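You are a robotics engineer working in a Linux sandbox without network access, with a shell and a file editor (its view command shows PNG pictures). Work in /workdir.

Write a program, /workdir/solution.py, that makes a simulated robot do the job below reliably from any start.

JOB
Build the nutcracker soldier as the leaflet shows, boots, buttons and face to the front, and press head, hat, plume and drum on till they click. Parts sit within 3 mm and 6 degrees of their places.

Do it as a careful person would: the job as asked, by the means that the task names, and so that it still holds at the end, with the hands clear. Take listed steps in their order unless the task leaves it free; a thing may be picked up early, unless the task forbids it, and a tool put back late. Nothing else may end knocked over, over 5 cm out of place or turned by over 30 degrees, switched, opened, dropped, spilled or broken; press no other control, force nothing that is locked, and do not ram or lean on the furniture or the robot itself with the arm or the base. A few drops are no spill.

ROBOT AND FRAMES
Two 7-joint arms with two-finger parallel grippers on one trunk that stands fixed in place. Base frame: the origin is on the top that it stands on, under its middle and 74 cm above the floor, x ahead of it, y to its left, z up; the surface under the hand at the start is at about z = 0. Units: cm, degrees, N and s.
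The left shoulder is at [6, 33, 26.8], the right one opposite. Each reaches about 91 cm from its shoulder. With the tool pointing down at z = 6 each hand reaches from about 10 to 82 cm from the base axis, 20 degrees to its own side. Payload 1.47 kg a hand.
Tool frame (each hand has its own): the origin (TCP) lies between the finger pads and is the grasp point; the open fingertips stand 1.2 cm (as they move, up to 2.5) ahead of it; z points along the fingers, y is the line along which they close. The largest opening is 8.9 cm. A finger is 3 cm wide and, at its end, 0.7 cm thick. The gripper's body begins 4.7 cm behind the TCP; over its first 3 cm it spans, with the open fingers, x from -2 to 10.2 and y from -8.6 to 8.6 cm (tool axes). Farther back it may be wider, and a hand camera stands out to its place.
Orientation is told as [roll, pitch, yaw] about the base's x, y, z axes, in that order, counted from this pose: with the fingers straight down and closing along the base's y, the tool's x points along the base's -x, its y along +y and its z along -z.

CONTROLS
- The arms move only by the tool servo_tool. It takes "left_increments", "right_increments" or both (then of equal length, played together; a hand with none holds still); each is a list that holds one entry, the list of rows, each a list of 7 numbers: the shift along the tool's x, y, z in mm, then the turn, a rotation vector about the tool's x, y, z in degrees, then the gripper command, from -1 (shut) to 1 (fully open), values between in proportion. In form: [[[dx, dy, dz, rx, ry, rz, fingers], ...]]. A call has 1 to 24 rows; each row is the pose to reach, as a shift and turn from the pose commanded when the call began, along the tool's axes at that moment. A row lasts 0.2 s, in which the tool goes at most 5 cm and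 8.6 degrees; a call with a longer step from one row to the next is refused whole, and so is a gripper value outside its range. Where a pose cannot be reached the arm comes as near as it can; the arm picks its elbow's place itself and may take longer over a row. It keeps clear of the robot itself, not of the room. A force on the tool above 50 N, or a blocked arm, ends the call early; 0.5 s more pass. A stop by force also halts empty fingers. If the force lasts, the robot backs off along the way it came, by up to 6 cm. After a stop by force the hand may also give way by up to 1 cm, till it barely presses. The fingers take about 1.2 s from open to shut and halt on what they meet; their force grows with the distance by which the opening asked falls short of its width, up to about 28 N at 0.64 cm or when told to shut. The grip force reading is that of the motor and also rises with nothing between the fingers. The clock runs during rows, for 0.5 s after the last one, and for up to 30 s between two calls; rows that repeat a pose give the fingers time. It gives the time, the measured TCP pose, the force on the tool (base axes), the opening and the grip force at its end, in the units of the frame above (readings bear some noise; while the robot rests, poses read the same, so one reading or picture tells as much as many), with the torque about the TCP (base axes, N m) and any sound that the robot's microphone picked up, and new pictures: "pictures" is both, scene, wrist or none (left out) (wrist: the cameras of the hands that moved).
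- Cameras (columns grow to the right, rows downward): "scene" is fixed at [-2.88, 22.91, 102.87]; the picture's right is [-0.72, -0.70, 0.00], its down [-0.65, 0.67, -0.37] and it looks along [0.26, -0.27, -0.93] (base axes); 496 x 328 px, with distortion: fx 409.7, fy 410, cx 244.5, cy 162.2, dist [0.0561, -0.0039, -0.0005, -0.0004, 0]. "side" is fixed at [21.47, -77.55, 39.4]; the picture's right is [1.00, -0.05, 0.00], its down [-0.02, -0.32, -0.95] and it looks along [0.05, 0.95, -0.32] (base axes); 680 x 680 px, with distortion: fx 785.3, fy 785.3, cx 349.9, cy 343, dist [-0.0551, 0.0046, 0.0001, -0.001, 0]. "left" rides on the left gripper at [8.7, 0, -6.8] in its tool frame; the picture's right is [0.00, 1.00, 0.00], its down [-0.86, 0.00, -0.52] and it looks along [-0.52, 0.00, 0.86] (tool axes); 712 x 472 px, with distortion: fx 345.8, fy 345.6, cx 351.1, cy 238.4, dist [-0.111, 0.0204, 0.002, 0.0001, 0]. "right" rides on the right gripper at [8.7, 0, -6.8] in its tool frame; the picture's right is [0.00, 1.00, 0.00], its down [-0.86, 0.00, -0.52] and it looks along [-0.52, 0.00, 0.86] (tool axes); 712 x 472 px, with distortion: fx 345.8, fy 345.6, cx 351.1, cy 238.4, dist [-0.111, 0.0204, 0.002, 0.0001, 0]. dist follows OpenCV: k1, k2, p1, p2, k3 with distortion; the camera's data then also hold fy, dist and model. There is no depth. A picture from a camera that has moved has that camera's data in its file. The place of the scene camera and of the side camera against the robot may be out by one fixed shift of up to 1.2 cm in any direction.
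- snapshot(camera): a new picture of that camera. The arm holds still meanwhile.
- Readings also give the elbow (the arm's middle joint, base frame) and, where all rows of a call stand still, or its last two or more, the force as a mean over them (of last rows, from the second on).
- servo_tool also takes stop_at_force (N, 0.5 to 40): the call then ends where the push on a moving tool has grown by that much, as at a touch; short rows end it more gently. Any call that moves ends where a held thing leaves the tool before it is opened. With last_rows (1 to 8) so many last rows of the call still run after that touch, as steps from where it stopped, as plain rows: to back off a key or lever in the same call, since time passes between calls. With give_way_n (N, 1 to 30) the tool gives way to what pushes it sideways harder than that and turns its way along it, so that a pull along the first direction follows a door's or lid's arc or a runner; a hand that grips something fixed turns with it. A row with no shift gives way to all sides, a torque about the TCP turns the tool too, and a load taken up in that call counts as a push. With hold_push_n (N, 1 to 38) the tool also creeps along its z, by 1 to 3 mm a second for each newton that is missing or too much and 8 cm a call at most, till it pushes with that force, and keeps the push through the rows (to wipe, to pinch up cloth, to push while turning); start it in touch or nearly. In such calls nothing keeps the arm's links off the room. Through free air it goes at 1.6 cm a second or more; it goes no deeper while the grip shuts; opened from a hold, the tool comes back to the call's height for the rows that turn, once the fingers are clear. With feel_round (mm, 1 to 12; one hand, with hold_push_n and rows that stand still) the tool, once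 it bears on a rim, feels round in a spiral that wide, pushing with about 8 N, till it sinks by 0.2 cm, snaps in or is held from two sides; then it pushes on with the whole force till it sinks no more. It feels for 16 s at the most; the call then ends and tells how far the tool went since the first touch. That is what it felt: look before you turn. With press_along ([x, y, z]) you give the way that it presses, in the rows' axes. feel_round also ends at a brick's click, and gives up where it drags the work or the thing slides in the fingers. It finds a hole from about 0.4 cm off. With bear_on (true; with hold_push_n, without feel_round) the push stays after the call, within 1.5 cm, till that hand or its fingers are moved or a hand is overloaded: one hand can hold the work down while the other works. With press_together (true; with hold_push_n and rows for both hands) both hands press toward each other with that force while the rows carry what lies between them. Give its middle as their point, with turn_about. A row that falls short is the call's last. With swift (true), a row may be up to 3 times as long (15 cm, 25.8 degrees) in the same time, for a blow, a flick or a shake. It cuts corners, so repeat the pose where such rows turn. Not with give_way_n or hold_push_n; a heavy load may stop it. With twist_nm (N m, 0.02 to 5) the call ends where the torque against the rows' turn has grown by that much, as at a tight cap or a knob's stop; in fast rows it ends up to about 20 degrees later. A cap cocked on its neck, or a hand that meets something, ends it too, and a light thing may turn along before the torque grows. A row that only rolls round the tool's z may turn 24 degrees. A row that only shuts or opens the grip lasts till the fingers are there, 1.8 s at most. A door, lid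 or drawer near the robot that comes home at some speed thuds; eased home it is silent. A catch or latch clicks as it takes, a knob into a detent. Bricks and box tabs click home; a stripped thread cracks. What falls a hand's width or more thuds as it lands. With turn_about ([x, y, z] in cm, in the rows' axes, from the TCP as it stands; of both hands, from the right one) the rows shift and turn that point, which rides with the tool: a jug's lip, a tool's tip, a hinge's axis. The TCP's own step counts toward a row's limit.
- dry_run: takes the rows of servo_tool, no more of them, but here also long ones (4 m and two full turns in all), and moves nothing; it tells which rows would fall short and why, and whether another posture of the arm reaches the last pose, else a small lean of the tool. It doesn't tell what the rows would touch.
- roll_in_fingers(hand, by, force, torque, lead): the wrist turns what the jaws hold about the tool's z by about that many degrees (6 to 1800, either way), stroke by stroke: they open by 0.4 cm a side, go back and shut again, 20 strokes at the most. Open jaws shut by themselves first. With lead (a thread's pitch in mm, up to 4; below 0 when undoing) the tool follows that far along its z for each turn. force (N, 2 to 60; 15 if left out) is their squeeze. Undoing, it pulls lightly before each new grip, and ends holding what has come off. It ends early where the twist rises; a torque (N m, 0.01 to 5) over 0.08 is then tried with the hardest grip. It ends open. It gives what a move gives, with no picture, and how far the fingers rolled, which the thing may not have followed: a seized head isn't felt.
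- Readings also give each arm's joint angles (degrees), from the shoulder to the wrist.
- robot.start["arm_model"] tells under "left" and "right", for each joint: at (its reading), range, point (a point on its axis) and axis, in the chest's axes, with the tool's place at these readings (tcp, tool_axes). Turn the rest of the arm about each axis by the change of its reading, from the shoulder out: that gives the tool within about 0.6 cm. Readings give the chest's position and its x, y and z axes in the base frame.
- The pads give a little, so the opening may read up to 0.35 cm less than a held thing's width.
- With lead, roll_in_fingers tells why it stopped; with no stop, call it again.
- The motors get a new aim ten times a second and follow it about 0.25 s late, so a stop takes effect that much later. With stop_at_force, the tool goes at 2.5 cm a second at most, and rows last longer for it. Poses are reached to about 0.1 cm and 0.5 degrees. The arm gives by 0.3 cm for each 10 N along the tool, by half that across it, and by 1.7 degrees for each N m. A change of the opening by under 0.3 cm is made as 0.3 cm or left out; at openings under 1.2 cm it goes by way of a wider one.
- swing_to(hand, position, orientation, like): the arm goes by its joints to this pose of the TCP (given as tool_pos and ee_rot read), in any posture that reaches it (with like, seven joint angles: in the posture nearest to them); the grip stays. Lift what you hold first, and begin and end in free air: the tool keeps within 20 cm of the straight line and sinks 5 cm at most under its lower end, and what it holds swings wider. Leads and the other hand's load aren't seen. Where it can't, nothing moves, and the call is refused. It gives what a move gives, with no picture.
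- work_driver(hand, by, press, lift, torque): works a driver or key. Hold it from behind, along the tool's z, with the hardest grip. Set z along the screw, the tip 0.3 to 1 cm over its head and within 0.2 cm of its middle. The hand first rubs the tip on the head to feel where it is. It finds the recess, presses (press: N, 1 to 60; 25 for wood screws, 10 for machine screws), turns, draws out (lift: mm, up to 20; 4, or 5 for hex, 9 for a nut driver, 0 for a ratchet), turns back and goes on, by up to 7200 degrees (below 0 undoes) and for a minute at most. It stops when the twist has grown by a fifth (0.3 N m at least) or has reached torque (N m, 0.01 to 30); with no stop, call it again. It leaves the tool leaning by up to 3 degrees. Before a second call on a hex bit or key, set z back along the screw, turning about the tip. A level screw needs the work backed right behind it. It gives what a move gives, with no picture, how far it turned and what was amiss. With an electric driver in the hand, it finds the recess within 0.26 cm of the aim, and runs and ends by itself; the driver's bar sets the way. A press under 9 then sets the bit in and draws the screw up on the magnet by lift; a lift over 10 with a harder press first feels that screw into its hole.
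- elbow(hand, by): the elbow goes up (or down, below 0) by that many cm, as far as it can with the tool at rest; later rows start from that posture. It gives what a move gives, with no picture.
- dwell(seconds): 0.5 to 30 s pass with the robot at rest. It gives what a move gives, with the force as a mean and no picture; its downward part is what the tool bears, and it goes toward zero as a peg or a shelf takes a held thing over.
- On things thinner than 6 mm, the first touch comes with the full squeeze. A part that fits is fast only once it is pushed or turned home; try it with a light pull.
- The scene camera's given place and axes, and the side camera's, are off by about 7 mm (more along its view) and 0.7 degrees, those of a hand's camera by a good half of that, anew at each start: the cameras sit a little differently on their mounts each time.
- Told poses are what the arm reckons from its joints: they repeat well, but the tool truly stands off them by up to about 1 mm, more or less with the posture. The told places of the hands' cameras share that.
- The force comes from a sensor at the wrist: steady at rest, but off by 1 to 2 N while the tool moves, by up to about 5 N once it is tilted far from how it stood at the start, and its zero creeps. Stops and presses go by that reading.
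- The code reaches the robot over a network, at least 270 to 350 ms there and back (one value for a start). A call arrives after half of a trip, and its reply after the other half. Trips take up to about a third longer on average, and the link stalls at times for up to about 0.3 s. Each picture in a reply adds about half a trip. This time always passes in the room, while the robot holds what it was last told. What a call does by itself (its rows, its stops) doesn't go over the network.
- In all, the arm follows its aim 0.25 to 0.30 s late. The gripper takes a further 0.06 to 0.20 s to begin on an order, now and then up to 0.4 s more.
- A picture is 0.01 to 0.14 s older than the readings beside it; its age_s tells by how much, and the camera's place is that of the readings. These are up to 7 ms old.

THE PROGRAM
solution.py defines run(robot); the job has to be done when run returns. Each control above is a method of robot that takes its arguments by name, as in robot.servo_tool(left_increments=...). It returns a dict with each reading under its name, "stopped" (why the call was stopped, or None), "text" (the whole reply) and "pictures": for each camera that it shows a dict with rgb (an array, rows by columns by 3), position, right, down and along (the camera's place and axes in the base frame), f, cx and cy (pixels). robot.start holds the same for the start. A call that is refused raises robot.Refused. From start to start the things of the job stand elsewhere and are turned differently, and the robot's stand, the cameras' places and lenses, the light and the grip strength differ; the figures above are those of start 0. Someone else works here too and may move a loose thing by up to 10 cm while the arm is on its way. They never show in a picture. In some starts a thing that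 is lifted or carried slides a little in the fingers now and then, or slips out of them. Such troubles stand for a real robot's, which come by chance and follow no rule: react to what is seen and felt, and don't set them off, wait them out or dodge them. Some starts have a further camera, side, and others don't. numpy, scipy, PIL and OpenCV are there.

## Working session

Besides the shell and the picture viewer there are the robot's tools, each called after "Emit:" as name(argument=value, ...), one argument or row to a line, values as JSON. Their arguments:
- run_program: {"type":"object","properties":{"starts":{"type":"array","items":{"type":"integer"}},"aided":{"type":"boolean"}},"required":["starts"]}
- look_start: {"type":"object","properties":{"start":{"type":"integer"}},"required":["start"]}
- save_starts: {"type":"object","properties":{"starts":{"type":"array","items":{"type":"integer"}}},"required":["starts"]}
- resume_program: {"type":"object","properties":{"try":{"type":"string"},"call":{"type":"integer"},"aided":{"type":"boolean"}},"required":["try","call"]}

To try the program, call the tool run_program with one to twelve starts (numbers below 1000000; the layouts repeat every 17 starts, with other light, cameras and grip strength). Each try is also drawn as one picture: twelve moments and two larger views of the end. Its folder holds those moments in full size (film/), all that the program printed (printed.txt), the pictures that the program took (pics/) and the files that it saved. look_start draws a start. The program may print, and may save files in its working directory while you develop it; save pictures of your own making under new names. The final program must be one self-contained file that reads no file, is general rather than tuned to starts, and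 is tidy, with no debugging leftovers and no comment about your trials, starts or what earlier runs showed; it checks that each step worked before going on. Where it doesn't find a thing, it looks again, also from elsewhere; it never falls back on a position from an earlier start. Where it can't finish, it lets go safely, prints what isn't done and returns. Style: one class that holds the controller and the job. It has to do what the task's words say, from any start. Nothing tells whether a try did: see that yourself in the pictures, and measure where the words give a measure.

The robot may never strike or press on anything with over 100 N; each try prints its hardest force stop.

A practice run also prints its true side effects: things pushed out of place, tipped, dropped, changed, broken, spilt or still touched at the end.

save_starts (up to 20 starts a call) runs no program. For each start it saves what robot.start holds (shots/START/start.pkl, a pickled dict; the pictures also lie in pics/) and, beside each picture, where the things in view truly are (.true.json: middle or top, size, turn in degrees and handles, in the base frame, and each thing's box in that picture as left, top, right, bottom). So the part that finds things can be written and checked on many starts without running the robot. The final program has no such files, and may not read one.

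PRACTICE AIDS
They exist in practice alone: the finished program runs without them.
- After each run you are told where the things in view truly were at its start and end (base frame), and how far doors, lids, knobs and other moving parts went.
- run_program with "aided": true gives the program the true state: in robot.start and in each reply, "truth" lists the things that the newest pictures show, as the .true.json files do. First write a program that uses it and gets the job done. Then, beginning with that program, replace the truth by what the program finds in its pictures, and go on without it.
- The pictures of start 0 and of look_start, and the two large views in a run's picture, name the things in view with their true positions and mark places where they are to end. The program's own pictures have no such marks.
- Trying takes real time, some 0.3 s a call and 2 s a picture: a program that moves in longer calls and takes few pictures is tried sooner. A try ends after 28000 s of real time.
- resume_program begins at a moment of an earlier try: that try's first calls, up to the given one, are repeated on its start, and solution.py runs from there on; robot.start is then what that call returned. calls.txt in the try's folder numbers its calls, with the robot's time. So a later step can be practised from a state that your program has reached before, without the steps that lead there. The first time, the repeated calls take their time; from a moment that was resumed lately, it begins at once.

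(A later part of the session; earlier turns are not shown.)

```bash
cd /workdir/dev; cat p0_head.py p0b_shapes.py
```

```text
"""Builds the nutcracker soldier with two arms.

Lengths are in cm and angles in degrees. Poses are 4 x 4 matrices in the base frame. In a
part's own frame z runs up its axis from its lowest point and its front faces -y.
"""
from itertools import product
from types import SimpleNamespace as Record

import cv2
import numpy as np
from scipy import ndimage
from scipy.spatial import ConvexHull
from scipy.spatial.distance import cdist
from scipy.spatial.transform import Rotation

HANDS = ("left", "right")
OTHER = {"left": "right", "right": "left"}
X, Y, Z = np.eye(3)
TOOL_DOWN = np.diag([-1.0, 1.0, -1.0, 1.0])
FULL_OPENING = 8.9
TRAVEL_FLOOR = 30.0  # a hand and its load swing above this height
HAND_MARGIN = 0.7    # room wanted round the body of a hand
ARM_MARGIN = 1.5     # room wanted round the links of an arm
PARKED = np.array([80.0, -6.0, -135.0, 38.0, 0.0, 135.0, 0.0])  # joints: high up on the arm's own side
TABLE_MIDDLE, TABLE_HALF = np.array([27.0, 8.0]), np.array([33.0, 48.0])

# Paints. ROOM is any dull colour, ANY is any colour at all, and the last two are patterns.
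TABLE, GREEN, RED, BLUE, BLACK, WHITE, GOLD, WOOD, SKIN, HOLE, ROOM, ANY, BUSY, BRUSHES = range(14)

# A paint's colour as logarithms against the table's: lightness, red/green and blue/green.
# Then its spread in lightness, in depth of colour and in hue.
COLOURS = np.array([[-0.03, 0.002, -0.003, 0.20, 0.04, 0.025], [-0.38, -0.45, -0.30, 0.32, 0.17, 0.05],
                    [-0.60, 0.95, 0.04, 0.34, 0.25, 0.07], [-0.65, -0.21, 0.31, 0.27, 0.16, 0.06],
                    [-0.95, 0.00, 0.035, 0.34, 0.07, 0.05], [0.33, 0.012, -0.03, 0.27, 0.045, 0.03],
                    [-0.40, 0.22, -0.68, 0.38, 0.19, 0.06], [0.10, 0.13, -0.23, 0.32, 0.05, 0.035],
                    [0.00, 0.19, -0.20, 0.36, 0.07, 0.045], [-1.20, 0.00, -0.01, 0.30, 0.30, 0.30]])


# ---------------------------------------------------------------------------- geometry

def shift(x=0.0, y=0.0, z=0.0):
    pose = np.eye(4)
    pose[:3, 3] = x, y, z
    return pose


def turn(axis, degrees):
    pose = np.eye(4)
    pose[:3, :3] = cv2.Rodrigues(np.asarray(axis, float) * np.radians(degrees))[0]
    return pose


def frame(x_axis, y_axis, z_axis, origin):
    pose = np.eye(4)
    pose[:3] = np.column_stack([x_axis, y_axis, z_axis, origin])
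    return pose


def inverse(pose):
    return np.linalg.inv(pose)


def unit(v):
    v = np.asarray(v, float)
    return v / np.maximum(np.linalg.norm(v, axis=-1, keepdims=True), 1e-9)


def transform(pose, points):
    """Points (..., n, 3) taken through poses (..., 4, 4)."""
    points = np.asarray(points, float)
    if points.ndim == 1:
        return pose[..., :3, :3] @ points + pose[..., :3, 3]
    return points @ np.swapaxes(pose[..., :3, :3], -1, -2) + pose[..., None, :3, 3]


def rotation_vector(pose):
    """The turn of poses (..., 4, 4) as rotation vectors in degrees."""
    flat = Rotation.from_matrix(pose[..., :3, :3].reshape(-1, 3, 3)).as_rotvec(degrees=True)
    return flat.reshape(pose.shape[:-2] + (3,))


def gap(a, b):
    """Distance and angle between poses."""
    step = inverse(a) @ b
    return (np.linalg.norm(step[..., :3, 3], axis=-1),
            np.linalg.norm(rotation_vector(step), axis=-1))


def angle_between(u, v):
    return np.degrees(np.arccos(np.clip(np.sum(unit(u) * unit(v), -1), -1, 1)))


def wrap(degrees):
    return (degrees + 180.0) % 360.0 - 180.0


def densify(path, length, angle):
    """Waypoints (..., k, 4, 4) with poses put in between, at most so far apart."""
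    path = np.asarray(path)
    poses = [path[..., 0, :, :]]
    for k in range(path.shape[-3] - 1):
        a, b = path[..., k, :, :], path[..., k + 1, :, :]
        step = inverse(a) @ b
        spin = rotation_vector(step)
        count = int(np.ceil(max(np.linalg.norm(step[..., :3, 3], axis=-1).max() / length,
                                np.linalg.norm(spin, axis=-1).max() / angle, 1e-3)))
        for share in np.arange(1, count + 1) / count:
            part = np.broadcast_to(np.eye(4), step.shape).copy()
            part[..., :3, 3] = share * step[..., :3, 3]
            part[..., :3, :3] = Rotation.from_rotvec(
                share * spin.reshape(-1, 3), degrees=True).as_matrix().reshape(part[..., :3, :3].shape)
            poses.append(a @ part)
    return np.stack(poses, axis=-3)


# ----------------------------------------------------------------------- convex solids

def solid(points, paint):
    """The convex hull of the points, with its planes, edges and triangles."""
    points = np.asarray(points, float)
    hull = ConvexHull(points)
    planes = hull.equations
    face, corner = np.nonzero(hull.neighbors > np.arange(len(planes))[:, None])
    sides = np.stack([planes[face], planes[hull.neighbors[face, corner]]], 1)
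    ends = hull.simplices[face[:, None], (corner[:, None] + [1, 2]) % 3]
    bend = angle_between(sides[:, 0, :3], sides[:, 1, :3])
    centre = (points.min(0) + points.max(0)) / 2
    return Record(pose=np.eye(4), paint=paint, points=points, centre=centre,
                  reach=np.linalg.norm(points - centre, axis=1).max(),
                  planes=np.unique(planes.round(5), axis=0).astype(np.float32),
                  ends=points[ends[bend > 0.5]], sides=sides[bend > 0.5], sharp=bend[bend > 0.5] > 55,
                  triangles=points[hull.simplices], normals=planes[:, :3])


def lathe(profile, paint=ROOM, at=np.eye(4), arc=None, sides=28):
    """A profile of (radius, z) turned about the z axis; an arc is counted from the front."""
    if arc is None:
        angles = np.arange(sides) * 2 * np.pi / sides
    else:
        angles = np.radians(np.linspace(*arc, 3 + int((arc[1] - arc[0]) / 12)))
    swell = 2 / (1 + np.cos((angles[1] - angles[0]) / 2))
    return solid(transform(at, [(swell * radius * np.sin(angle), -swell * radius * np.cos(angle), z)
                                for radius, z in profile for angle in angles]), paint)


def rod(z0, z1, radius, paint=ROOM, at=np.eye(4), arc=None, sides=28):
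    return lathe([(radius, z0), (radius, z1)], paint, at, arc, sides)


def block(xs, ys, zs, paint=ROOM, at=np.eye(4), rounding=0.0):
    spans = np.array([xs, ys, zs], float)
    signs = np.array(list(product((-1, 1), repeat=3)))
    corners = spans.mean(1) + signs * ((spans[:, 1] - spans[:, 0]) / 2 - rounding)
    outward = unit(list(product((0, 1), repeat=3))[1:]) * 1.04 if rounding else np.zeros((1, 3))
    return solid(transform(at, (corners[:, None] + rounding * signs[:, None] * outward).reshape(-1, 3)), paint)


def placed(solids, pose):
    return [Record(**{**vars(one), "pose": pose @ one.pose}) for one in solids]


def in_chunks(function, items, size):
    """A function of many items, worked out a few at a time to save memory."""
    return np.concatenate([function(items[first:first + size]) for first in range(0, max(len(items), 1), size)])


def distance_to(solids, points, horizon=12.0):
    """Signed distance from points (..., 3) to the nearest solid, cut off at the horizon."""
    centres = np.reshape([transform(one.pose, one.centre) for one in solids], (-1, 3))
    reaches = np.array([one.reach for one in solids])

    def measure(flat):
        nearest = np.full(len(flat), horizon)
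        outside = np.maximum(flat.min(0, initial=1e9) - centres, centres - flat.max(0, initial=-1e9)).max(1)
        close = np.flatnonzero(outside < reaches + horizon)
        for k, away in zip(close, cdist(centres[close], flat) - reaches[close, None]):
            one, near = solids[k], np.flatnonzero(away < nearest)
            local = (flat[near] - one.pose[:3, 3]) @ one.pose[:3, :3]
            signed = (one.planes[:, :3] @ local.T + one.planes[:, 3:]).max(0)
            nearest[near] = np.minimum(nearest[near], np.maximum(signed, away[near]))
        return nearest

    return in_chunks(measure, points.reshape(-1, 3), 20000).reshape(points.shape[:-1])


def cast(solids, camera, spots):
    """Depth, paint and surface normal (camera axes) of what is seen at the spots (n, 2)."""
    rays = np.column_stack([spots, np.ones(len(spots))]).astype(np.float32)
    lengths = np.linalg.norm(rays, axis=1)
    rise = rays @ camera[2, :3]
    depth = -camera[2, 3] / np.minimum(rise, -1e-3)
    on_table = np.abs(transform(camera, rays * depth[:, None])[:, :2] - TABLE_MIDDLE) < TABLE_HALF
    paint = np.where(on_table.all(1), TABLE, ROOM)
    normal = np.tile(camera[2, :3], (len(rays), 1))
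    into_camera = inverse(camera)
    for one in solids:
        pose = into_camera @ one.pose
        centre = transform(pose, one.centre)
        near = np.flatnonzero(np.maximum(rays @ centre / lengths, 0) ** 2 > centre @ centre - one.reach ** 2)
        if not len(near):
            continue
        facing = (one.planes[:, :3] @ pose[:3, :3].T).astype(np.float32)
        offset = one.planes[:, 3] - facing @ pose[:3, 3].astype(np.float32)
        nearness = (facing / -np.where(np.abs(offset) < 1e-5, 1e-5, offset)[:, None]) @ rays[near].T
        front = offset > 0
        if not front.any() or front.all():
            continue
        enter = nearness[front].min(0)
        hit = (enter > nearness[~front].max(0)) & (enter * depth[near] > 1)
        depth[near[hit]], paint[near[hit]] = 1 / enter[hit], one.paint
        normal[near[hit]] = facing[front][nearness[front][:, hit].argmin(0)]
    return depth, paint, normal


def outline(one, eye, spacing):
    """Points along a solid's sharp edges and its silhouette from the eye, with their directions."""
    facing = one.sides @ np.append(transform(inverse(one.pose), eye), 1) > 0
    ends = one.ends[(facing[:, 0] != facing[:, 1]) | (facing.all(1) & one.sharp)]
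    lengths = np.linalg.norm(ends[:, 1] - ends[:, 0], axis=1)
    stations = np.arange(spacing / 2, lengths.sum(), spacing)
    edge = np.searchsorted(np.cumsum(lengths), stations)
    along = unit(ends[edge, 1] - ends[edge, 0])
    points = ends[edge, 1] - (np.cumsum(lengths)[edge] - stations)[:, None] * along
    return transform(one.pose, points), along @ one.pose[:3, :3].T


# ------------------------------------------------------------------- the robot's shape

CAMERA_MOUNT = shift(8.7, 0, -6.8) @ turn(Y, -31.1) @ turn(Z, 90)

# The camera post between the arms, and the feet of the arms.
STAND = [rod(0, 8.6, 5.4, sides=16), block((-12.6, 7.9), (-2.8, 2.8), (8.4, 11.2)),
         rod(0, 90, 2.1, at=shift(-0.3, 0, 10.5) @ turn(Y, -15.0), sides=12)]
STAND += [one for y in (33, -33) for one in placed(
    [rod(0, 1.2, 6.5, sides=16), rod(0, 24, 5.0, sides=16), block((-10, 0), (-3, 3), (0, 6))], shift(6, y))]
LINK = block((-5, 5), (-5, 5), (-5, 5), rounding=3.5)


def fingertip(opening):
    """How far the fingertips stand ahead of the TCP: the fingers ride on swinging links."""
    return np.sqrt(5.47 ** 2 - (opening / 2 - 0.95) ** 2) - 3.0


def hand_balls(opening):
    """Balls (x, y, z, radius) in the tool frame that cover a hand and the room it needs."""
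    tip, half = fingertip(opening), opening / 2
    knuckle = np.array([half + 1.1, tip - 4.1])
    corner = np.array([np.interp(opening, [0, 4.5, 8.9], [4.4, 6.3, 7.7]),
                       np.interp(opening, [0, 4.5, 8.9], [-4.1, -4.8, -6.5])])
    finger = [(x, half + 0.33, tip - back, 0.36)
              for x in (-1.25, -0.42, 0.42, 1.25) for back in (0.33, 1.0, 1.8, 2.6, 3.4)]
    finger += [(x, half + 0.8, tip - back, 0.65) for x in (-0.35, 0.35) for back in (1.5, 2.3, 3.1)]
    finger += [(x, knuckle[0] - 0.2, knuckle[1] - back, 0.85) for x in (-0.8, 0.8) for back in (0, 1.3)]
    finger += [(0, *(knuckle + share * (corner - knuckle)), 1.2) for share in (0.33, 0.66, 1.0)]
    body = [(x, y, -5.9, 1.3) for x in (-1.0, 0.4, 1.8) for y in (0.7, 2.2, 3.7)]
    body += [(0.3, 2.5, -8.0, 3.0), (0.2, 1.6, -11.0, 3.7), (0, 0.8, -14.0, 4.1),
             (0, 0.9, -17.0, 4.3), (-4.3, 0.7, -9.2, 1.9), (-4.3, 0.7, -10.8, 1.9),
             (9.5, 0, -8.0, 2.3), (7.2, 0, -9.9, 1.0), (5.3, 0, -11.0, 1.0)]
    side = np.vstack([finger, np.array(body) + [0, 0, 0, HAND_MARGIN]])
    return np.vstack([side, (side * [1, -1, 1, 1])[side[:, 1] > 0]])


def hand_solids(opening):
    """What a hand hides from a camera, in the tool frame."""
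    tip, half = fingertip(opening), opening / 2
    solids = [block((-2.3, 3.1), (-5.2, 5.2), (-22, -4.5)), block((3, 11.4), (-2, 2), (-12, -9.5))]
    for side in (-1, 1):
        solids.append(block((-1.7, 1.7), sorted(side * np.array([half - 0.15, half + 0.9])), (tip - 4, tip + 0.2)))
        solids.append(block((-1.1, 1.1), sorted(side * np.array([half, half + 1.5])), (tip - 4, tip - 0.7)))
        solids.append(block((-1.7, 1.7), sorted(side * np.array([half, half + 3.6])), (-6, tip - 3.1)))
    return solids


# --------------------------------------------------------------------------- the things

def rounded(radius, z, bend):
    """The profile of a rounded end at z; the bend is below 0 at a lower end."""
    return [(radius - abs(bend) * (1 - np.cos(angle)), z - bend * (1 - np.sin(angle)))
            for angle in np.radians([0, 30, 60, 90])]


def peg(root, end, radius=0.4, chamfer=0.1, at=np.eye(4)):
    profile = [(radius, root), (radius, end - np.sign(end - root) * chamfer), (radius - chamfer, end)]
    return lathe(profile, SKIN, at, sides=16)


def bore(x, y, z, radius):
    return rod(z - 0.1, z + 0.003, radius, HOLE, shift(x, y), sides=16)


def dot(radius, degrees, z, size, paint):
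    """A round mark on a cylinder, so many degrees from its front."""
    ring = np.arange(12) * np.pi / 6
    angles = np.radians(degrees) + size * np.cos(ring) / radius
    return solid(np.column_stack([radius * np.sin(angles), -radius * np.cos(angles),
                                  z + size * np.sin(ring)]), paint)


def bound(z0, z1, radius, at=np.eye(4)):
    return rod(z0, z1, radius, at=at, sides=16)


DIRECTIONS = unit([step for step in product(range(-3, 4), repeat=3) if max(np.abs(step)) == 3]).astype(np.float32)


def exposed(solids, points):
    """From which of the directions (d, n) no solid hides the points."""
    hidden = np.zeros((len(DIRECTIONS), len(points)), bool)
    for one in solids:
        outside = (points @ one.planes[:, :3].T + one.planes[:, 3]).astype(np.float32)
        for row, rate in zip(hidden, DIRECTIONS @ one.planes[:, :3].T + 1e-5):
            crossing = -outside / rate
            row |= crossing[:, rate < 0].max(1, initial=0) < crossing[:, rate > 0].min(1)
    return ~hidden


def sampled(solids, whole, grain):
    """Points about a grain apart on the bare surface of some solids of a whole."""
    random = np.random.default_rng(0)
    surface = []
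    for one in solids:
        areas = np.linalg.norm(np.cross(*(one.triangles[:, 1:] - one.triangles[:, :1]).swapaxes(0, 1)), axis=1) / 2
        face = np.searchsorted(np.cumsum(areas), np.arange(grain ** 2 / 2, areas.sum(), grain ** 2))
        points = np.einsum("ni,nij->nj", random.dirichlet([1, 1, 1], len(face)), one.triangles[face])
        bare = (distance_to(whole, points + 0.03 * one.normals[face]) > 0.028) & (one.paint != ANY)
< truncated lines 326-434 >
... 1.82),
        grain=0.4, tilts=(88, 92), turns_freely=True, width=3.65, shaft=(0.1, 2.7), holds=(1.7, 2.1, 2.5)),
    "plume": shape(
        [peg(1.2, 0, 0.3, 0.08), rod(1.2, 1.46, 0.7, GOLD, sides=16),
         lathe([(0.69, 1.46), (0.71, 2.45), (0.56, 3.2), (0.08, 3.86)], WHITE, sides=16)],
        [bound(0, 1.2, 0.3), bound(1.2, 3.86, 0.7)], ([WHITE], 2.5), column(0.35, 1.0, 0.3) + column(1.9, 3.1, 0.7),
        grain=0.2, tilts=(70, 110), turns_freely=True, width=1.4, shaft=(1.2, 2.9), holds=(2.3, 2.7, 3.1)),
    "staff": shape(
        [rod(0, 13.4, 0.3, GOLD, sides=16), lathe([(0.68, 13.4), (0.7, 14.8), (0.18, 15.6)], GOLD, sides=16)],
        [bound(0, 13.4, 0.3), bound(13.4, 15.6, 0.7)], ([GOLD], 9.0), column(0.35, 13.0, 0.32) + column(14, 14.9, 0.7),
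        grain=0.3, tilts=(86, 90), turns_freely=True, width=0.6, shaft=(3.0, 13.0), holds=(6.0, 8.0, 10.0)),
}

# In the order in which they are looked for, with the regions of those that are only in the way.
THINGS = ("plinth", "rack", "leaflet", "tin", "staff", "plume", "coat", "hat", "drum", "head",
          "one leg", "other leg", "one arm", "other arm", "glass")
REGIONS = {"leaflet": ((42, 74), (-14, 26)), "tin": ((18, 54), (-54, -26)), "glass": ((18, 56), (42, 74))}
RACK_HOLES = {"leg": (-7, RACK_TOP - 1.3), "arm": (0, 0.5), "staff": (7, 0.5), "plume": (7, RACK_TOP - 1.2)}
# Where fingertips press on a part that clicks: the height on it and their opening.
PRESS_AT = {"head": (3.8, 1.4), "hat": (3.8, 0.0), "plume": (3.6, 0.5), "drum": (2.77, 0.0)}
PARTS_REGION = ((-6, 62), (-42, 58))


def seat_on(base, offset, depth, way=Z, clicks=False, any_spin=False):
    """Where a part goes: its pose on a base, how deep its joint is and the way out of it."""
    return Record(base=base, offset=offset, depth=depth, way=way, clicks=clicks, any_spin=any_spin)


# The steps of the leaflet.
STEPS = {
    "leg": [seat_on("plinth", shift(x, 0.8, PLINTH_TOP - 1.3), 1.3) for x in (1.25, -1.25)],
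    "coat": [seat_on("plinth", shift(0, 0.8, 8.8), 1.3)],
    "arm": [seat_on("coat", turn(Z, side) @ shift(3.45, 0, -0.9), 1.6, way=X) for side in (0, 180)],
    "head": [seat_on("coat", shift(z=6.4), 1.3, clicks=True)],
    "hat": [seat_on("head", shift(z=3.8), 1.3, clicks=True)],
    "plume": [seat_on("hat", shift(z=2.6), 1.2, clicks=True)],
    "staff": [seat_on("plinth", shift(-5.6, -1.2, 0.5), 1.3)],
    "drum": [seat_on("plinth", shift(4.3, -2.8, PLINTH_TOP), 1.3, clicks=True)],
}


# ------------------------------------------------------------------------------ grasps

GAPE, RELEASE = 1.6, 1.1  # how much wider than a part the fingers open to take it and to let it go
# Where a peg is tried, beside its place as seen. The figure rides up over an arm's peg that is a
# little high, but is pushed away by one that is low.
PEG_OFFSETS = np.array([(0, 0, 0)] + [turn(Z, angle)[:3, 0] * radius for radius, first in ((0.1, 30), (0.18, 0))
                                      for angle in first + np.array([0, 120, 240, 60, 180, 300])])
ARM_OFFSETS = np.array([(0, 0, 0.09), (0, 0, 0.17), (0, 0, 0.03), (0, 0.08, 0.12), (0, -0.08, 0.12), (0, 0, 0.26)])
SLANTS = np.arange(-120, 121, 15)
AZIMUTHS = np.arange(0, 360, 15)


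def grasp_choices(shape_, pose):
    """Tool poses in a part's frame by slant, azimuth and place on the pads, and their costs.

    The fingers always close across the part's axis. Of a part that lies at this pose, one
    azimuth has them close level.
    """
    tip = fingertip(shape_.width)
    places = np.array([shift(aside, 0, hold) for hold in shape_.holds for aside in np.arange(-1.5, 1.6, 0.15)])
    planar = places @ spins(Y, SLANTS)[:, None] @ TOOL_DOWN @ shift(z=1.2 - tip)
    x, _, z = np.moveaxis(transform(inverse(planar), np.outer(np.arange(*shape_.shaft, 0.1), Z)), -1, 0)
    inside = np.minimum(np.minimum(1.5 - np.abs(x), tip - z), z - tip + 3.8).clip(0, 0.7)
    contact = inside.sum(-1) / 7
    cost = np.where((contact > 0.35) & (inside.max(-1) > 0.38), 1.1 / (contact + 0.05), np.inf)
    body = hand_balls(shape_.width)
    body = body[body[:, 2] < -4]
    cost[(distance_to(shape_.bounds, transform(planar, body[:, :3])) < body[:, 3] - 0.4).any(-1)] = np.inf
    level = np.degrees(np.arctan2(pose[2, 1], pose[2, 0])) if abs(pose[2, 2]) < 0.97 else 0.0
    grasps = spins(Z, AZIMUTHS + (level + 7.5) % 15 - 7.5)[:, None] @ planar[:, None]
    cost = np.repeat(cost[:, None] + np.abs(SLANTS + 5)[:, None, None] / 120, len(AZIMUTHS), 1)
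    proud = shape_.points[np.hypot(*shape_.points[:, :2].T) > shape_.width / 2 + 0.1]
    for some, their_cost in zip(grasps.reshape(-1, *grasps.shape[2:]), cost.reshape(-1, cost.shape[2])):
        x, y, z = np.moveaxis(transform(inverse(some), proud), -1, 0)
        their_cost[((np.abs(x) < 1.8) & (np.abs(y) > shape_.width / 2 + 0.1) & (z < tip + 0.3)).any(-1)] = np.inf
    eye = transform(grasps, CAMERA_MOUNT[:3, 3]) - [0, 0, shape_.holds[0]]
    front, easy = shape_.front
    cost += np.maximum(angle_between(eye, front) - easy, 0) / 30 + np.maximum(35 - angle_between(eye, Z), 0) / 25
    return grasps, cost


def moved_by(poses, steps):
    """Poses (..., 4, 4) shifted by steps (..., 3) along the base's axes."""
    poses = np.array(poses)
    poses[..., :3, 3] += steps
    return poses


# ---------------------------------------------------------------------------- pictures

# How far (cm and degrees) a camera may be off in one picture, and on its mount.
ARM_SLACK = np.array([0.025] * 3 + [0.035] * 3)
MOUNT_SLACK = np.array([0.35, 0.35, 0.6, 0.35, 0.35, 0.35])
# How far a held part may be off: in a firm grip, and once it has slid in the fingers.
FIRM = np.array([0.04, 0.06, 0.04, 0.6, 0.6, 3.0])
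SLIPPED = np.array([0.3, 0.05, 0.5, 0.6, 5.0, 6.0])
EDGE_WEIGHT = 1.0  # per pixel squared; neighbouring edge points share their errors
GRID_STEP = 1 / 190
GRID = np.stack(np.meshgrid(np.arange(-215, 216), np.arange(-135, 136)), -1) * GRID_STEP


def to_pixels(view, spots):
    """Pixels for spots, which are (x / z, y / z) in the camera's axes."""
    k1, k2, p1, p2, k3 = view.distortion
    x, y = spots[..., 0], spots[..., 1]
    r = x * x + y * y
    scale = 1 + r * (k1 + r * (k2 + r * k3))
    bent = np.stack([x * scale + 2 * p1 * x * y + p2 * (r + 2 * x * x),
                     y * scale + 2 * p2 * x * y + p1 * (r + 2 * y * y)], -1)
    return (bent * view.focal + view.middle).astype(np.float32)


def in_picture(view, spots, border):
    pixels = to_pixels(view, spots)
    return ((pixels > border) & (pixels < np.array(view.rgb.shape[1::-1]) - 1 - border)
            & (np.abs(spots) < 1.25)).all(-1)


def tones(rgb):
    logs = np.log(np.maximum(rgb, 0).astype(np.float32) + 10)
    return np.stack([logs.mean(-1), logs[..., 0] - logs[..., 1], logs[..., 2] - logs[..., 1]], -1)


def paint_costs(tone):
    """How unlikely tones (..., 3) are for each paint up to ANY, along a new first axis."""
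    costs = []
    for light, red, blue, *spreads in COLOURS.tolist():
        along = unit([red, blue]).tolist()
        d_red, d_blue = tone[..., 1] - red, tone[..., 2] - blue
        offsets = tone[..., 0] - light, d_red * along[0] + d_blue * along[1], d_blue * along[0] - d_red * along[1]
        square = sum((offset / spread) ** 2 for offset, spread in zip(offsets, spreads))
        costs.append(np.minimum(3.5 * np.log1p(square / 4) + float(np.log(np.prod(spreads))), 0))
    costs.append(np.minimum.reduce([costs[paint] for paint in (TABLE, BLACK, WHITE, WOOD, SKIN)]))
    costs.append(np.minimum.reduce(costs))
    return np.array(costs, np.float32)


def rate_colours(view):
    """Fills in the cost of each paint over the grid, against the table as this picture shows it."""
    pixels = to_pixels(view, GRID)
    tone = tones(cv2.remap(cv2.GaussianBlur(view.rgb, (0, 0), 0.7), pixels, None, cv2.INTER_LINEAR))
    bare = (view.behind == TABLE) & (view.depth > 0)
    bare = bare if bare.sum() > 2000 else view.depth > 20
    hue = np.median(tone[bare], axis=0)[1:]
    bare &= np.abs(tone[..., 1:] - hue).sum(-1) < 0.15
    usual = np.median(tone[bare], axis=0)
    local, offset = np.zeros_like(tone[::4, ::4]), (tone - usual)[::4, ::4]
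    for tolerance in (0.6, 0.3, 0.2):
        weight = bare[::4, ::4, None] * np.exp(-((offset - local)[..., :1] / tolerance) ** 2)
        local = (ndimage.gaussian_filter(weight * offset, (6, 6, 0))
                 / (ndimage.gaussian_filter(weight, (6, 6, 0)) + 0.03))
    view.table = usual + local
    costs = paint_costs(tone - cv2.resize(view.table, tone.shape[1::-1]))
    slope = ndimage.gaussian_filter(ndimage.gaussian_gradient_magnitude(tone[..., 0], 1.0), 1.5)
    reddening = ndimage.white_tophat(ndimage.gaussian_filter(tone[..., 1], 1.0), 15)
    patterns = np.clip([np.log(slope / 0.022 + 1e-3), (reddening - 0.05) / 0.06], -1.0, 2.0)
    view.costs = np.concatenate([costs, np.take_along_axis(costs, view.behind[None], 0) - patterns]).astype(np.float16)


def grid_cells(camera, points):
    """The grid cell in which each point appears (0 if in none), and its depth."""
    seen = transform(inverse(camera).astype(np.float32), points)
    depth = np.maximum(seen[..., 2], 1)
    rows, columns = GRID.shape[:2]
    column_ = (seen[..., 0] / (depth * GRID_STEP) + columns / 2).astype(int)
    row = (seen[..., 1] / (depth * GRID_STEP) + rows / 2).astype(int)
    inside = (column_ > 0) & (column_ < columns) & (row > 0) & (row < rows) & (depth > 3)
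    return np.where(inside, row * columns + column_, 0), depth


def gain_at(view, paints, cells, depth):
    """How much better the paints explain these cells than what is known to be there."""
    costs = view.costs.reshape(len(view.costs), -1)
    gain = costs[view.behind.ravel()[cells], cells].astype(np.float32) - costs[paints, cells]
    free = view.depth.ravel()[cells] > depth - 0.4
    return np.clip(gain, -3, 3) * free, free


def model_edges(solids, scene, view, camera):
    """The edges that these solids should show in the view, with the paints on either side."""
    pixel = 1 / view.focal[0]
    eye = camera[:3, 3]
    spacing = 4 * pixel * np.linalg.norm(transform(solids[0].pose, solids[0].centre) - eye)
    points, along = map(np.vstack, zip(*[outline(one, eye, spacing) for one in solids]))
    seen = transform(inverse(camera), points)
    spots = seen[:, :2] / np.maximum(seen[:, 2:], 0.1)
    keep = (seen[:, 2] > 3) & in_picture(view, spots, 6)
    points, seen, spots, along = points[keep], seen[keep], spots[keep], along[keep] @ camera[:3, :3]
    across = unit(along[:, :2] - spots * along[:, 2:])[:, ::-1] * [1, -1]
    probes = spots + pixel * np.array([-1.8, -0.4, 0, 0.4, 1.8])[:, None, None] * across
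    depth, paint, normal = (found.reshape(5, len(spots), *found.shape[1:])
                            for found in cast(scene, camera, probes.reshape(-1, 2)))
    contrast = ((paint[1] != paint[3]) | (angle_between(normal[1], normal[3]) > 60)
                | (np.abs(depth[1] - depth[3]) > 1))
    keep = (depth[2] > seen[:, 2] - 0.12) & (paint[0] == paint[1]) & (paint[3] == paint[4]) & contrast
    return Record(points=points[keep], spots=spots[keep], across=across[keep], paints=paint[::4, keep])


def match_edges(view, edges, reach):
    """Finds each edge in the picture within so many pixels: sets its 'found' and its 'weight'."""
    pixel, count = 1 / view.focal[0], len(edges.spots)
    offsets = np.arange(-reach - 3, reach + 3.1, 0.5)
    probes = edges.spots[:, None] + pixel * offsets[:, None] * edges.across[:, None]
    aside = 1.2 * pixel * edges.across[:, None, ::-1] * [-1, 1]
    profile = np.mean([cv2.remap(view.rgb, to_pixels(view, probes + side * aside), None, cv2.INTER_CUBIC,
                                 borderMode=cv2.BORDER_REPLICATE) for side in (-1, 0, 1)], axis=0)
    slope = 2 * np.linalg.norm(ndimage.gaussian_filter1d(profile, 1.6, axis=1, order=1), axis=2)
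    strength = slope / (profile.mean(2) + 30)
    table = cv2.remap(view.table, np.float32((edges.spots[:, None] - GRID[0, 0]) / (4 * GRID_STEP) - 0.4), None,
                      cv2.INTER_LINEAR, borderMode=cv2.BORDER_REPLICATE)
    costs, each = paint_costs(tones(profile) - table), np.arange(count)
    doubt = 0
    for paints, step in zip(np.minimum(edges.paints, ANY), (4, -4)):
        excess = np.roll(costs[paints, each] - costs[ANY], step, axis=1)
        doubt += np.minimum(excess, np.where(np.isin(paints, (TABLE, ROOM)), 2.0, 4.0)[:, None])
    peaks = (slope >= np.roll(slope, 1, 1)) & (slope > np.roll(slope, -1, 1)) & (np.abs(offsets) <= reach)
    merit = peaks * np.minimum(strength, 0.1) * np.exp(-(offsets / reach) ** 2 - 0.4 * doubt)
    best = merit.argmax(1).clip(1, len(offsets) - 2)
    before, here, after = (slope[each, best + step] for step in (-1, 0, 1))
    offset = offsets[best] + 0.25 * (before - after) / np.minimum(before - 2 * here + after, -1e-6)
    edges.found = edges.spots + pixel * offset.clip(-reach, reach)[:, None] * edges.across
    edges.weight = (np.clip((strength[each, best] - 0.015) / 0.04, 0, 1) * (merit[each, best] > 0)
                    / (1 + (doubt[each, best] / 4) ** 2))


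def edge_rates(view, edges, pose):
    """Sets the edges' misses in pixels; gives their rates for the thing, the view and the mount."""
    seen = transform(pose, edges.points)
    spots = seen[:, :2] / seen[:, 2:]
    edges.miss = view.focal[0] * np.sum((edges.found - spots) * edges.across, 1)
    rate = view.focal[0] * np.column_stack([edges.across, -np.sum(edges.across * spots, 1)]) / seen[:, 2:]
    own = rate @ pose[:3, :3]
    camera = -np.hstack([rate, np.radians(np.cross(seen, rate))])
    return np.hstack([own, np.radians(np.cross(edges.points, own)), camera, camera])


def twist(six):
    """A pose from a shift and a rotation vector."""
    return shift(*six[:3]) @ turn(six[3:], 1.0)


def untwist(pose):
    return np.concatenate([pose[:3, 3], rotation_vector(pose)])


def spins(axis, degrees):
    poses = np.tile(np.eye(4), (len(degrees), 1, 1))
    poses[:, :3, :3] = Rotation.from_rotvec(np.outer(degrees, axis), degrees=True).as_matrix()
    return poses


def distinct(shape_, poses, merit, count):
    """The indices of the best poses that differ clearly from each other."""
    marks = transform(poses, [(0, 0, 0), (0, 0, shape_.height), (0, 0 if shape_.turns_freely else -2, 0)])
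    chosen, merit = [], np.array(merit, float)
    while len(chosen) < count and np.isfinite(merit).any():
        chosen.append(merit.argmax())
        merit[np.linalg.norm(marks - marks[chosen[-1]], axis=2).max(1) < 1.2] = -np.inf
    return np.array(chosen)


def resting(shape_, rests):
    """Poses on the table for rests (n, 5): x and y of the key, heading, tilt and spin."""
    poses = spins(Z, rests[:, 2]) @ spins(X, rests[:, 3]) @ spins(Z, rests[:, 4])
    poses[:, :2, 3] = rests[:, :2] - shape_.key[1] * poses[:, :2, 2]
    poses[:, 2, 3] = -(poses[:, 2, :3] @ shape_.corners.T).min(1)
    return poses
```

```bash
cd /workdir/dev; sed -n 50,165p p0b_shapes.py
```

```text
        face = np.searchsorted(np.cumsum(areas), np.arange(grain ** 2 / 2, areas.sum(), grain ** 2))
        points = np.einsum("ni,nij->nj", random.dirichlet([1, 1, 1], len(face)), one.triangles[face])
        bare = (distance_to(whole, points + 0.03 * one.normals[face]) > 0.028) & (one.paint != ANY)
        surface.append(np.column_stack([points, one.normals[face], np.full(len(face), one.paint)])[bare])
    surface = np.vstack(surface)
    return Record(grain=grain, points=surface[:, :3], normals=surface[:, 3:6], paints=surface[:, 6].astype(int),
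                  exposed=exposed(whole, surface[:, :3] + 0.08 * surface[:, 3:6]))


def shape(body, bounds, key, balls=(), marks=(), grain=0.45, **traits):
    """A kind of thing.

    body: how it looks. marks: what on the body shows which way it is turned. bounds: the room it
    takes. key: a paint and the height on its axis where that paint stands out. balls: (x, y, z,
    radius) that cover it while it is carried.
    """
    solids = [*body, *marks]
    corners = np.vstack([one.points for one in solids])
    traits = {"turns_freely": False, "tilts": None, "width": 0.0, "front": (Z, 180), "joint": 1.0,
              "play": (0.04, 0.04, 0.3, 1.0, 1.0, 10.0), **traits}
    return Record(solids=solids, body=body, marks=marks and sampled(marks, solids, 0.12), bounds=bounds, key=key,
                  balls=np.array(balls), corners=corners[ConvexHull(corners).vertices], height=corners[:, 2].max(),
                  **vars(sampled(solids, solids, grain)), **traits)


def column(z0, z1, radius):
    count = 1 + int(np.ceil((z1 - z0) / radius))
    return [(0, 0, z, 1.1 * radius) for z in np.linspace(z0, z1, count)]


def drum_balls(z0, z1, radius):
    return [((radius - 0.7) * np.cos(angle), (radius - 0.7) * np.sin(angle), z, 0.85)
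            for angle in np.arange(12) * np.pi / 6 for z in np.linspace(z0 + 0.7, z1 - 0.7, 3)]


PLINTH_TOP, RACK_TOP = 1.8, 2.4
ARM_PEG = shift(z=6.0) @ turn(Y, -90)
BOARD = shift(0, -9.65, 0) @ turn(X, -30)

# tilts: the range in which a thing may lie. width and shaft: the diameter and the stretch of
# the axis where it can be gripped. holds: the heights at which the pads are tried. front: where
# the marks face that show its turn, and up to what angle from there they are easily seen. joint
# and play: the height of its joint, and how far it can be off there along and about its axes.
SHAPES = {
    "leaflet": shape(
        [block((-21, 21), (0, 0.3), (0.3, 30.5), ANY, BOARD)] + [
            block(across, (-0.02, 0.1), up, paint, BOARD) for across, up, paint in (
                ((12.5, 19.7), (4.1, 9.5), GREEN), ((5, 11), (2.2, 3.6), GREEN), ((-19, -13), (18.6, 20.4), GREEN),
                ((6.5, 9.7), (6.6, 9.1), RED), ((-0.8, 1.2), (21.4, 23.6), RED), ((7.2, 9), (10.7, 12.3), BLACK),
                ((-17.4, -15.1), (6.2, 8.4), BLACK), ((-14.7, -12.6), (11.8, 14), BLACK))],
        [block((-21.5, 21.5), (-0.3, 3), (0, 31), at=BOARD), block((-21, 21), (0, 12), (0, 16)),
         block((-90, 90), (12, 30), (0, 120))], ([GREEN], 0.0), grain=0.7),
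    "tin": shape([rod(0, 11.8, 5.4, BUSY)], [bound(0, 12.3, 6.0)], ([BUSY], 10.0), grain=1.3, turns_freely=True),
    "glass": shape([rod(2, 17, 0.9, BRUSHES), rod(17, 23, 0.9, BUSY)], [bound(0, 25, 7.0)], ([BRUSHES], 10.0),
                   grain=0.6, turns_freely=True),
    "rack": shape(
        [block((-6, 6), (-10, 10), (0, RACK_TOP), WOOD)]
        + [bore(x, y, RACK_TOP, radius) for x in (-3, 3) for y, radius in ((-7, 0.43), (0, 0.9))],
        [block((-6, 6), (-10, 10), (0, RACK_TOP))], ([WOOD], RACK_TOP), grain=0.9),
    "plinth": shape(
        [block((-7, 7), (-5.2, 5.2), (0, PLINTH_TOP), GREEN)],
        [block((-7, 7), (-5.2, 5.2), (0, PLINTH_TOP)), bound(PLINTH_TOP, 3.1, 0.4, shift(4.3, -2.8))],
        ([GREEN], PLINTH_TOP), grain=0.5,
        marks=[block((-6.6, 6.6), (-5.22, -5.1), (0.65, 1.1), GOLD), peg(PLINTH_TOP, 3.1, at=shift(4.3, -2.8)),
               bore(1.25, 0.8, PLINTH_TOP, 0.43), bore(-1.25, 0.8, PLINTH_TOP, 0.43),
               bore(-5.6, -1.2, PLINTH_TOP, 0.33)]),
    "leg": shape(
        [peg(1.3, 0), peg(8.3, 9.6), rod(1.3, 1.4, 1.05, WHITE), rod(1.31, 4.5, 1.06, BLACK),
         rod(4.5, 4.8, 1.08, GOLD), rod(4.8, 8.3, 1.05, WHITE)],
        [bound(0, 9.6, 0.4), bound(1.3, 8.3, 1.05), block((-0.9, 0.9), (-2.1, 0), (1.3, 2.4))],
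        ([BLACK], 3.0), column(2.2, 7.4, 1.05) + column(0.45, 1.2, 0.4) + column(8.4, 9.15, 0.4)
        + [(x, -1.5, 1.9, 0.6) for x in (-0.4, 0.4)],
        marks=[block((-0.9, 0.9), (-2.05, -0.2), (1.35, 2.33), BLACK, rounding=0.38)],
        grain=0.3, tilts=(50, 130), width=2.1, shaft=(1.4, 8.3), holds=(7.0, 6.1, 5.2, 4.0, 2.8), front=(-Y, 100)),
    "coat": shape(
        [lathe([(2.6, 0)] + rounded(2.6, 6.4, 0.3), RED), rod(0.01, 0.33, 2.63, GOLD), rod(1.2, 2.1, 2.62, BLACK),
         peg(6.4, 7.7)],
        [bound(0, 6.4, 2.6), bound(6.4, 7.7, 0.4)], ([RED], 4.0), drum_balls(0, 6.4, 2.6) + column(6.6, 7.3, 0.4),
        marks=[block((-0.57, 0.57), (-2.67, -2.3), (1.1, 2.2), GOLD)]
        + [dot(2.63, side * angle, z, size, paint) for side in (-1, 1) for angle, z, size, paint in
           ((90, 5.1, 0.43, HOLE), (31.5, 5.15, 0.25, GOLD), (27.2, 4.07, 0.25, GOLD), (22.7, 3.0, 0.25, GOLD))]
        + [rod(z - 0.08, z + 0.08, 2.625, GOLD, arc=(-22, 22)) for z in (3.0, 4.07, 5.15)],
        grain=0.3, tilts=(88, 92), width=5.2, shaft=(2.3, 6.1), holds=(4.6, 3.8), front=(-Y, 55),
        play=(0.1, 0.1, 0.3, 0.7, 0.7, 4.0)),
    "arm": shape(
        [lathe(rounded(0.76, 0, -0.43) + [(0.76, 1.4)], WHITE), rod(1.4, 2.1, 0.85, GOLD), rod(2.1, 6.88, 0.82, RED),
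         lathe([(0.84, 6.88)] + rounded(0.84, 7.4, 0.22), GOLD)],
        [bound(0, 7.4, 0.83), bound(0, 2.46, 0.4, ARM_PEG)], ([RED], 4.5),
        column(0.8, 6.6, 0.82) + [(x, 0, 6, 0.45) for x in (-1.3, -2.05)],
        marks=[peg(0.6, 2.46, chamfer=0.17, at=ARM_PEG)],
        grain=0.25, tilts=(85, 105), width=1.65, shaft=(0.5, 7.2), holds=(5.9, 5.0, 4.1, 3.4, 2.2), front=(-X, 100),
        joint=6.0, play=(0.3, 0.03, 0.04, 5.0, 1.0, 0.5)),
    "head": shape(
        [rod(0, 3.8, 2.1, SKIN), peg(3.8, 5.1)],
        [bound(0, 3.8, 2.15), bound(3.8, 5.1, 0.4), block((-0.3, 0.3), (-2.66, -1.7), (1.7, 2.8)),
         block((-0.85, 0.85), (-2.44, -1.5), (0, 0.8))], ([SKIN, WHITE], 2.0),
        drum_balls(0, 3.8, 2.2) + column(4.0, 4.7, 0.4) + [(0, -2.2, 2.25, 0.6)],
        marks=[rod(0.32, 3.7, 2.19, WHITE, arc=(70, 290)),
               block((-0.3, 0.3), (-2.64, -1.7), (1.7, 2.8), SKIN, rounding=0.2),
               block((-0.85, 0.85), (-2.44, -1.5), (0, 0.8), WHITE, rounding=0.18),
               rod(0.86, 1.28, 2.12, WHITE, arc=(-19, 19)), rod(1.35, 1.65, 2.12, BLACK, arc=(-22, 22))]
        + [dot(2.12, side * 23.3, 2.72, 0.23, BLUE) for side in (-1, 1)],
        grain=0.28, tilts=(86, 94), width=4.3, shaft=(0.3, 3.7), holds=(1.8, 2.3, 2.8), front=(-Y, 70)),
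    "hat": shape(
        [lathe([(2.29, 0)] + rounded(2.28, 3.8, 0.18), BLACK), rod(0.01, 0.73, 2.31, GOLD),
         rod(3.1, 3.45, 2.31, GOLD), bore(0, 0, 3.8, 0.38)],
        [bound(0, 3.8, 2.3)], ([BLACK], 2.0), drum_balls(0, 3.8, 2.3),
        tilts=(88, 92), turns_freely=True, width=4.6, shaft=(0.2, 3.6), holds=(1.9, 2.4, 2.9)),
    "drum": shape(
        [rod(0, 2.4, 1.8, BLUE), rod(0.01, 0.35, 1.84, GOLD), rod(2.4, 2.75, 1.84, GOLD),
         rod(2.4, 2.77, 1.77, WHITE)],
        [bound(0, 2.8, 1.82)], ([BLUE, WHITE], 2.2), drum_balls(0, 2.8, 1.82),
        grain=0.4, tilts=(88, 92), turns_freely=True, width=3.65, shaft=(0.1, 2.7), holds=(1.7, 2.1, 2.5)),
    "plume": shape(
        [peg(1.2, 0, 0.3, 0.08), rod(1.2, 1.46, 0.7, GOLD, sides=16),
         lathe([(0.69, 1.46), (0.71, 2.45), (0.56, 3.2), (0.08, 3.86)], WHITE, sides=16)],
```

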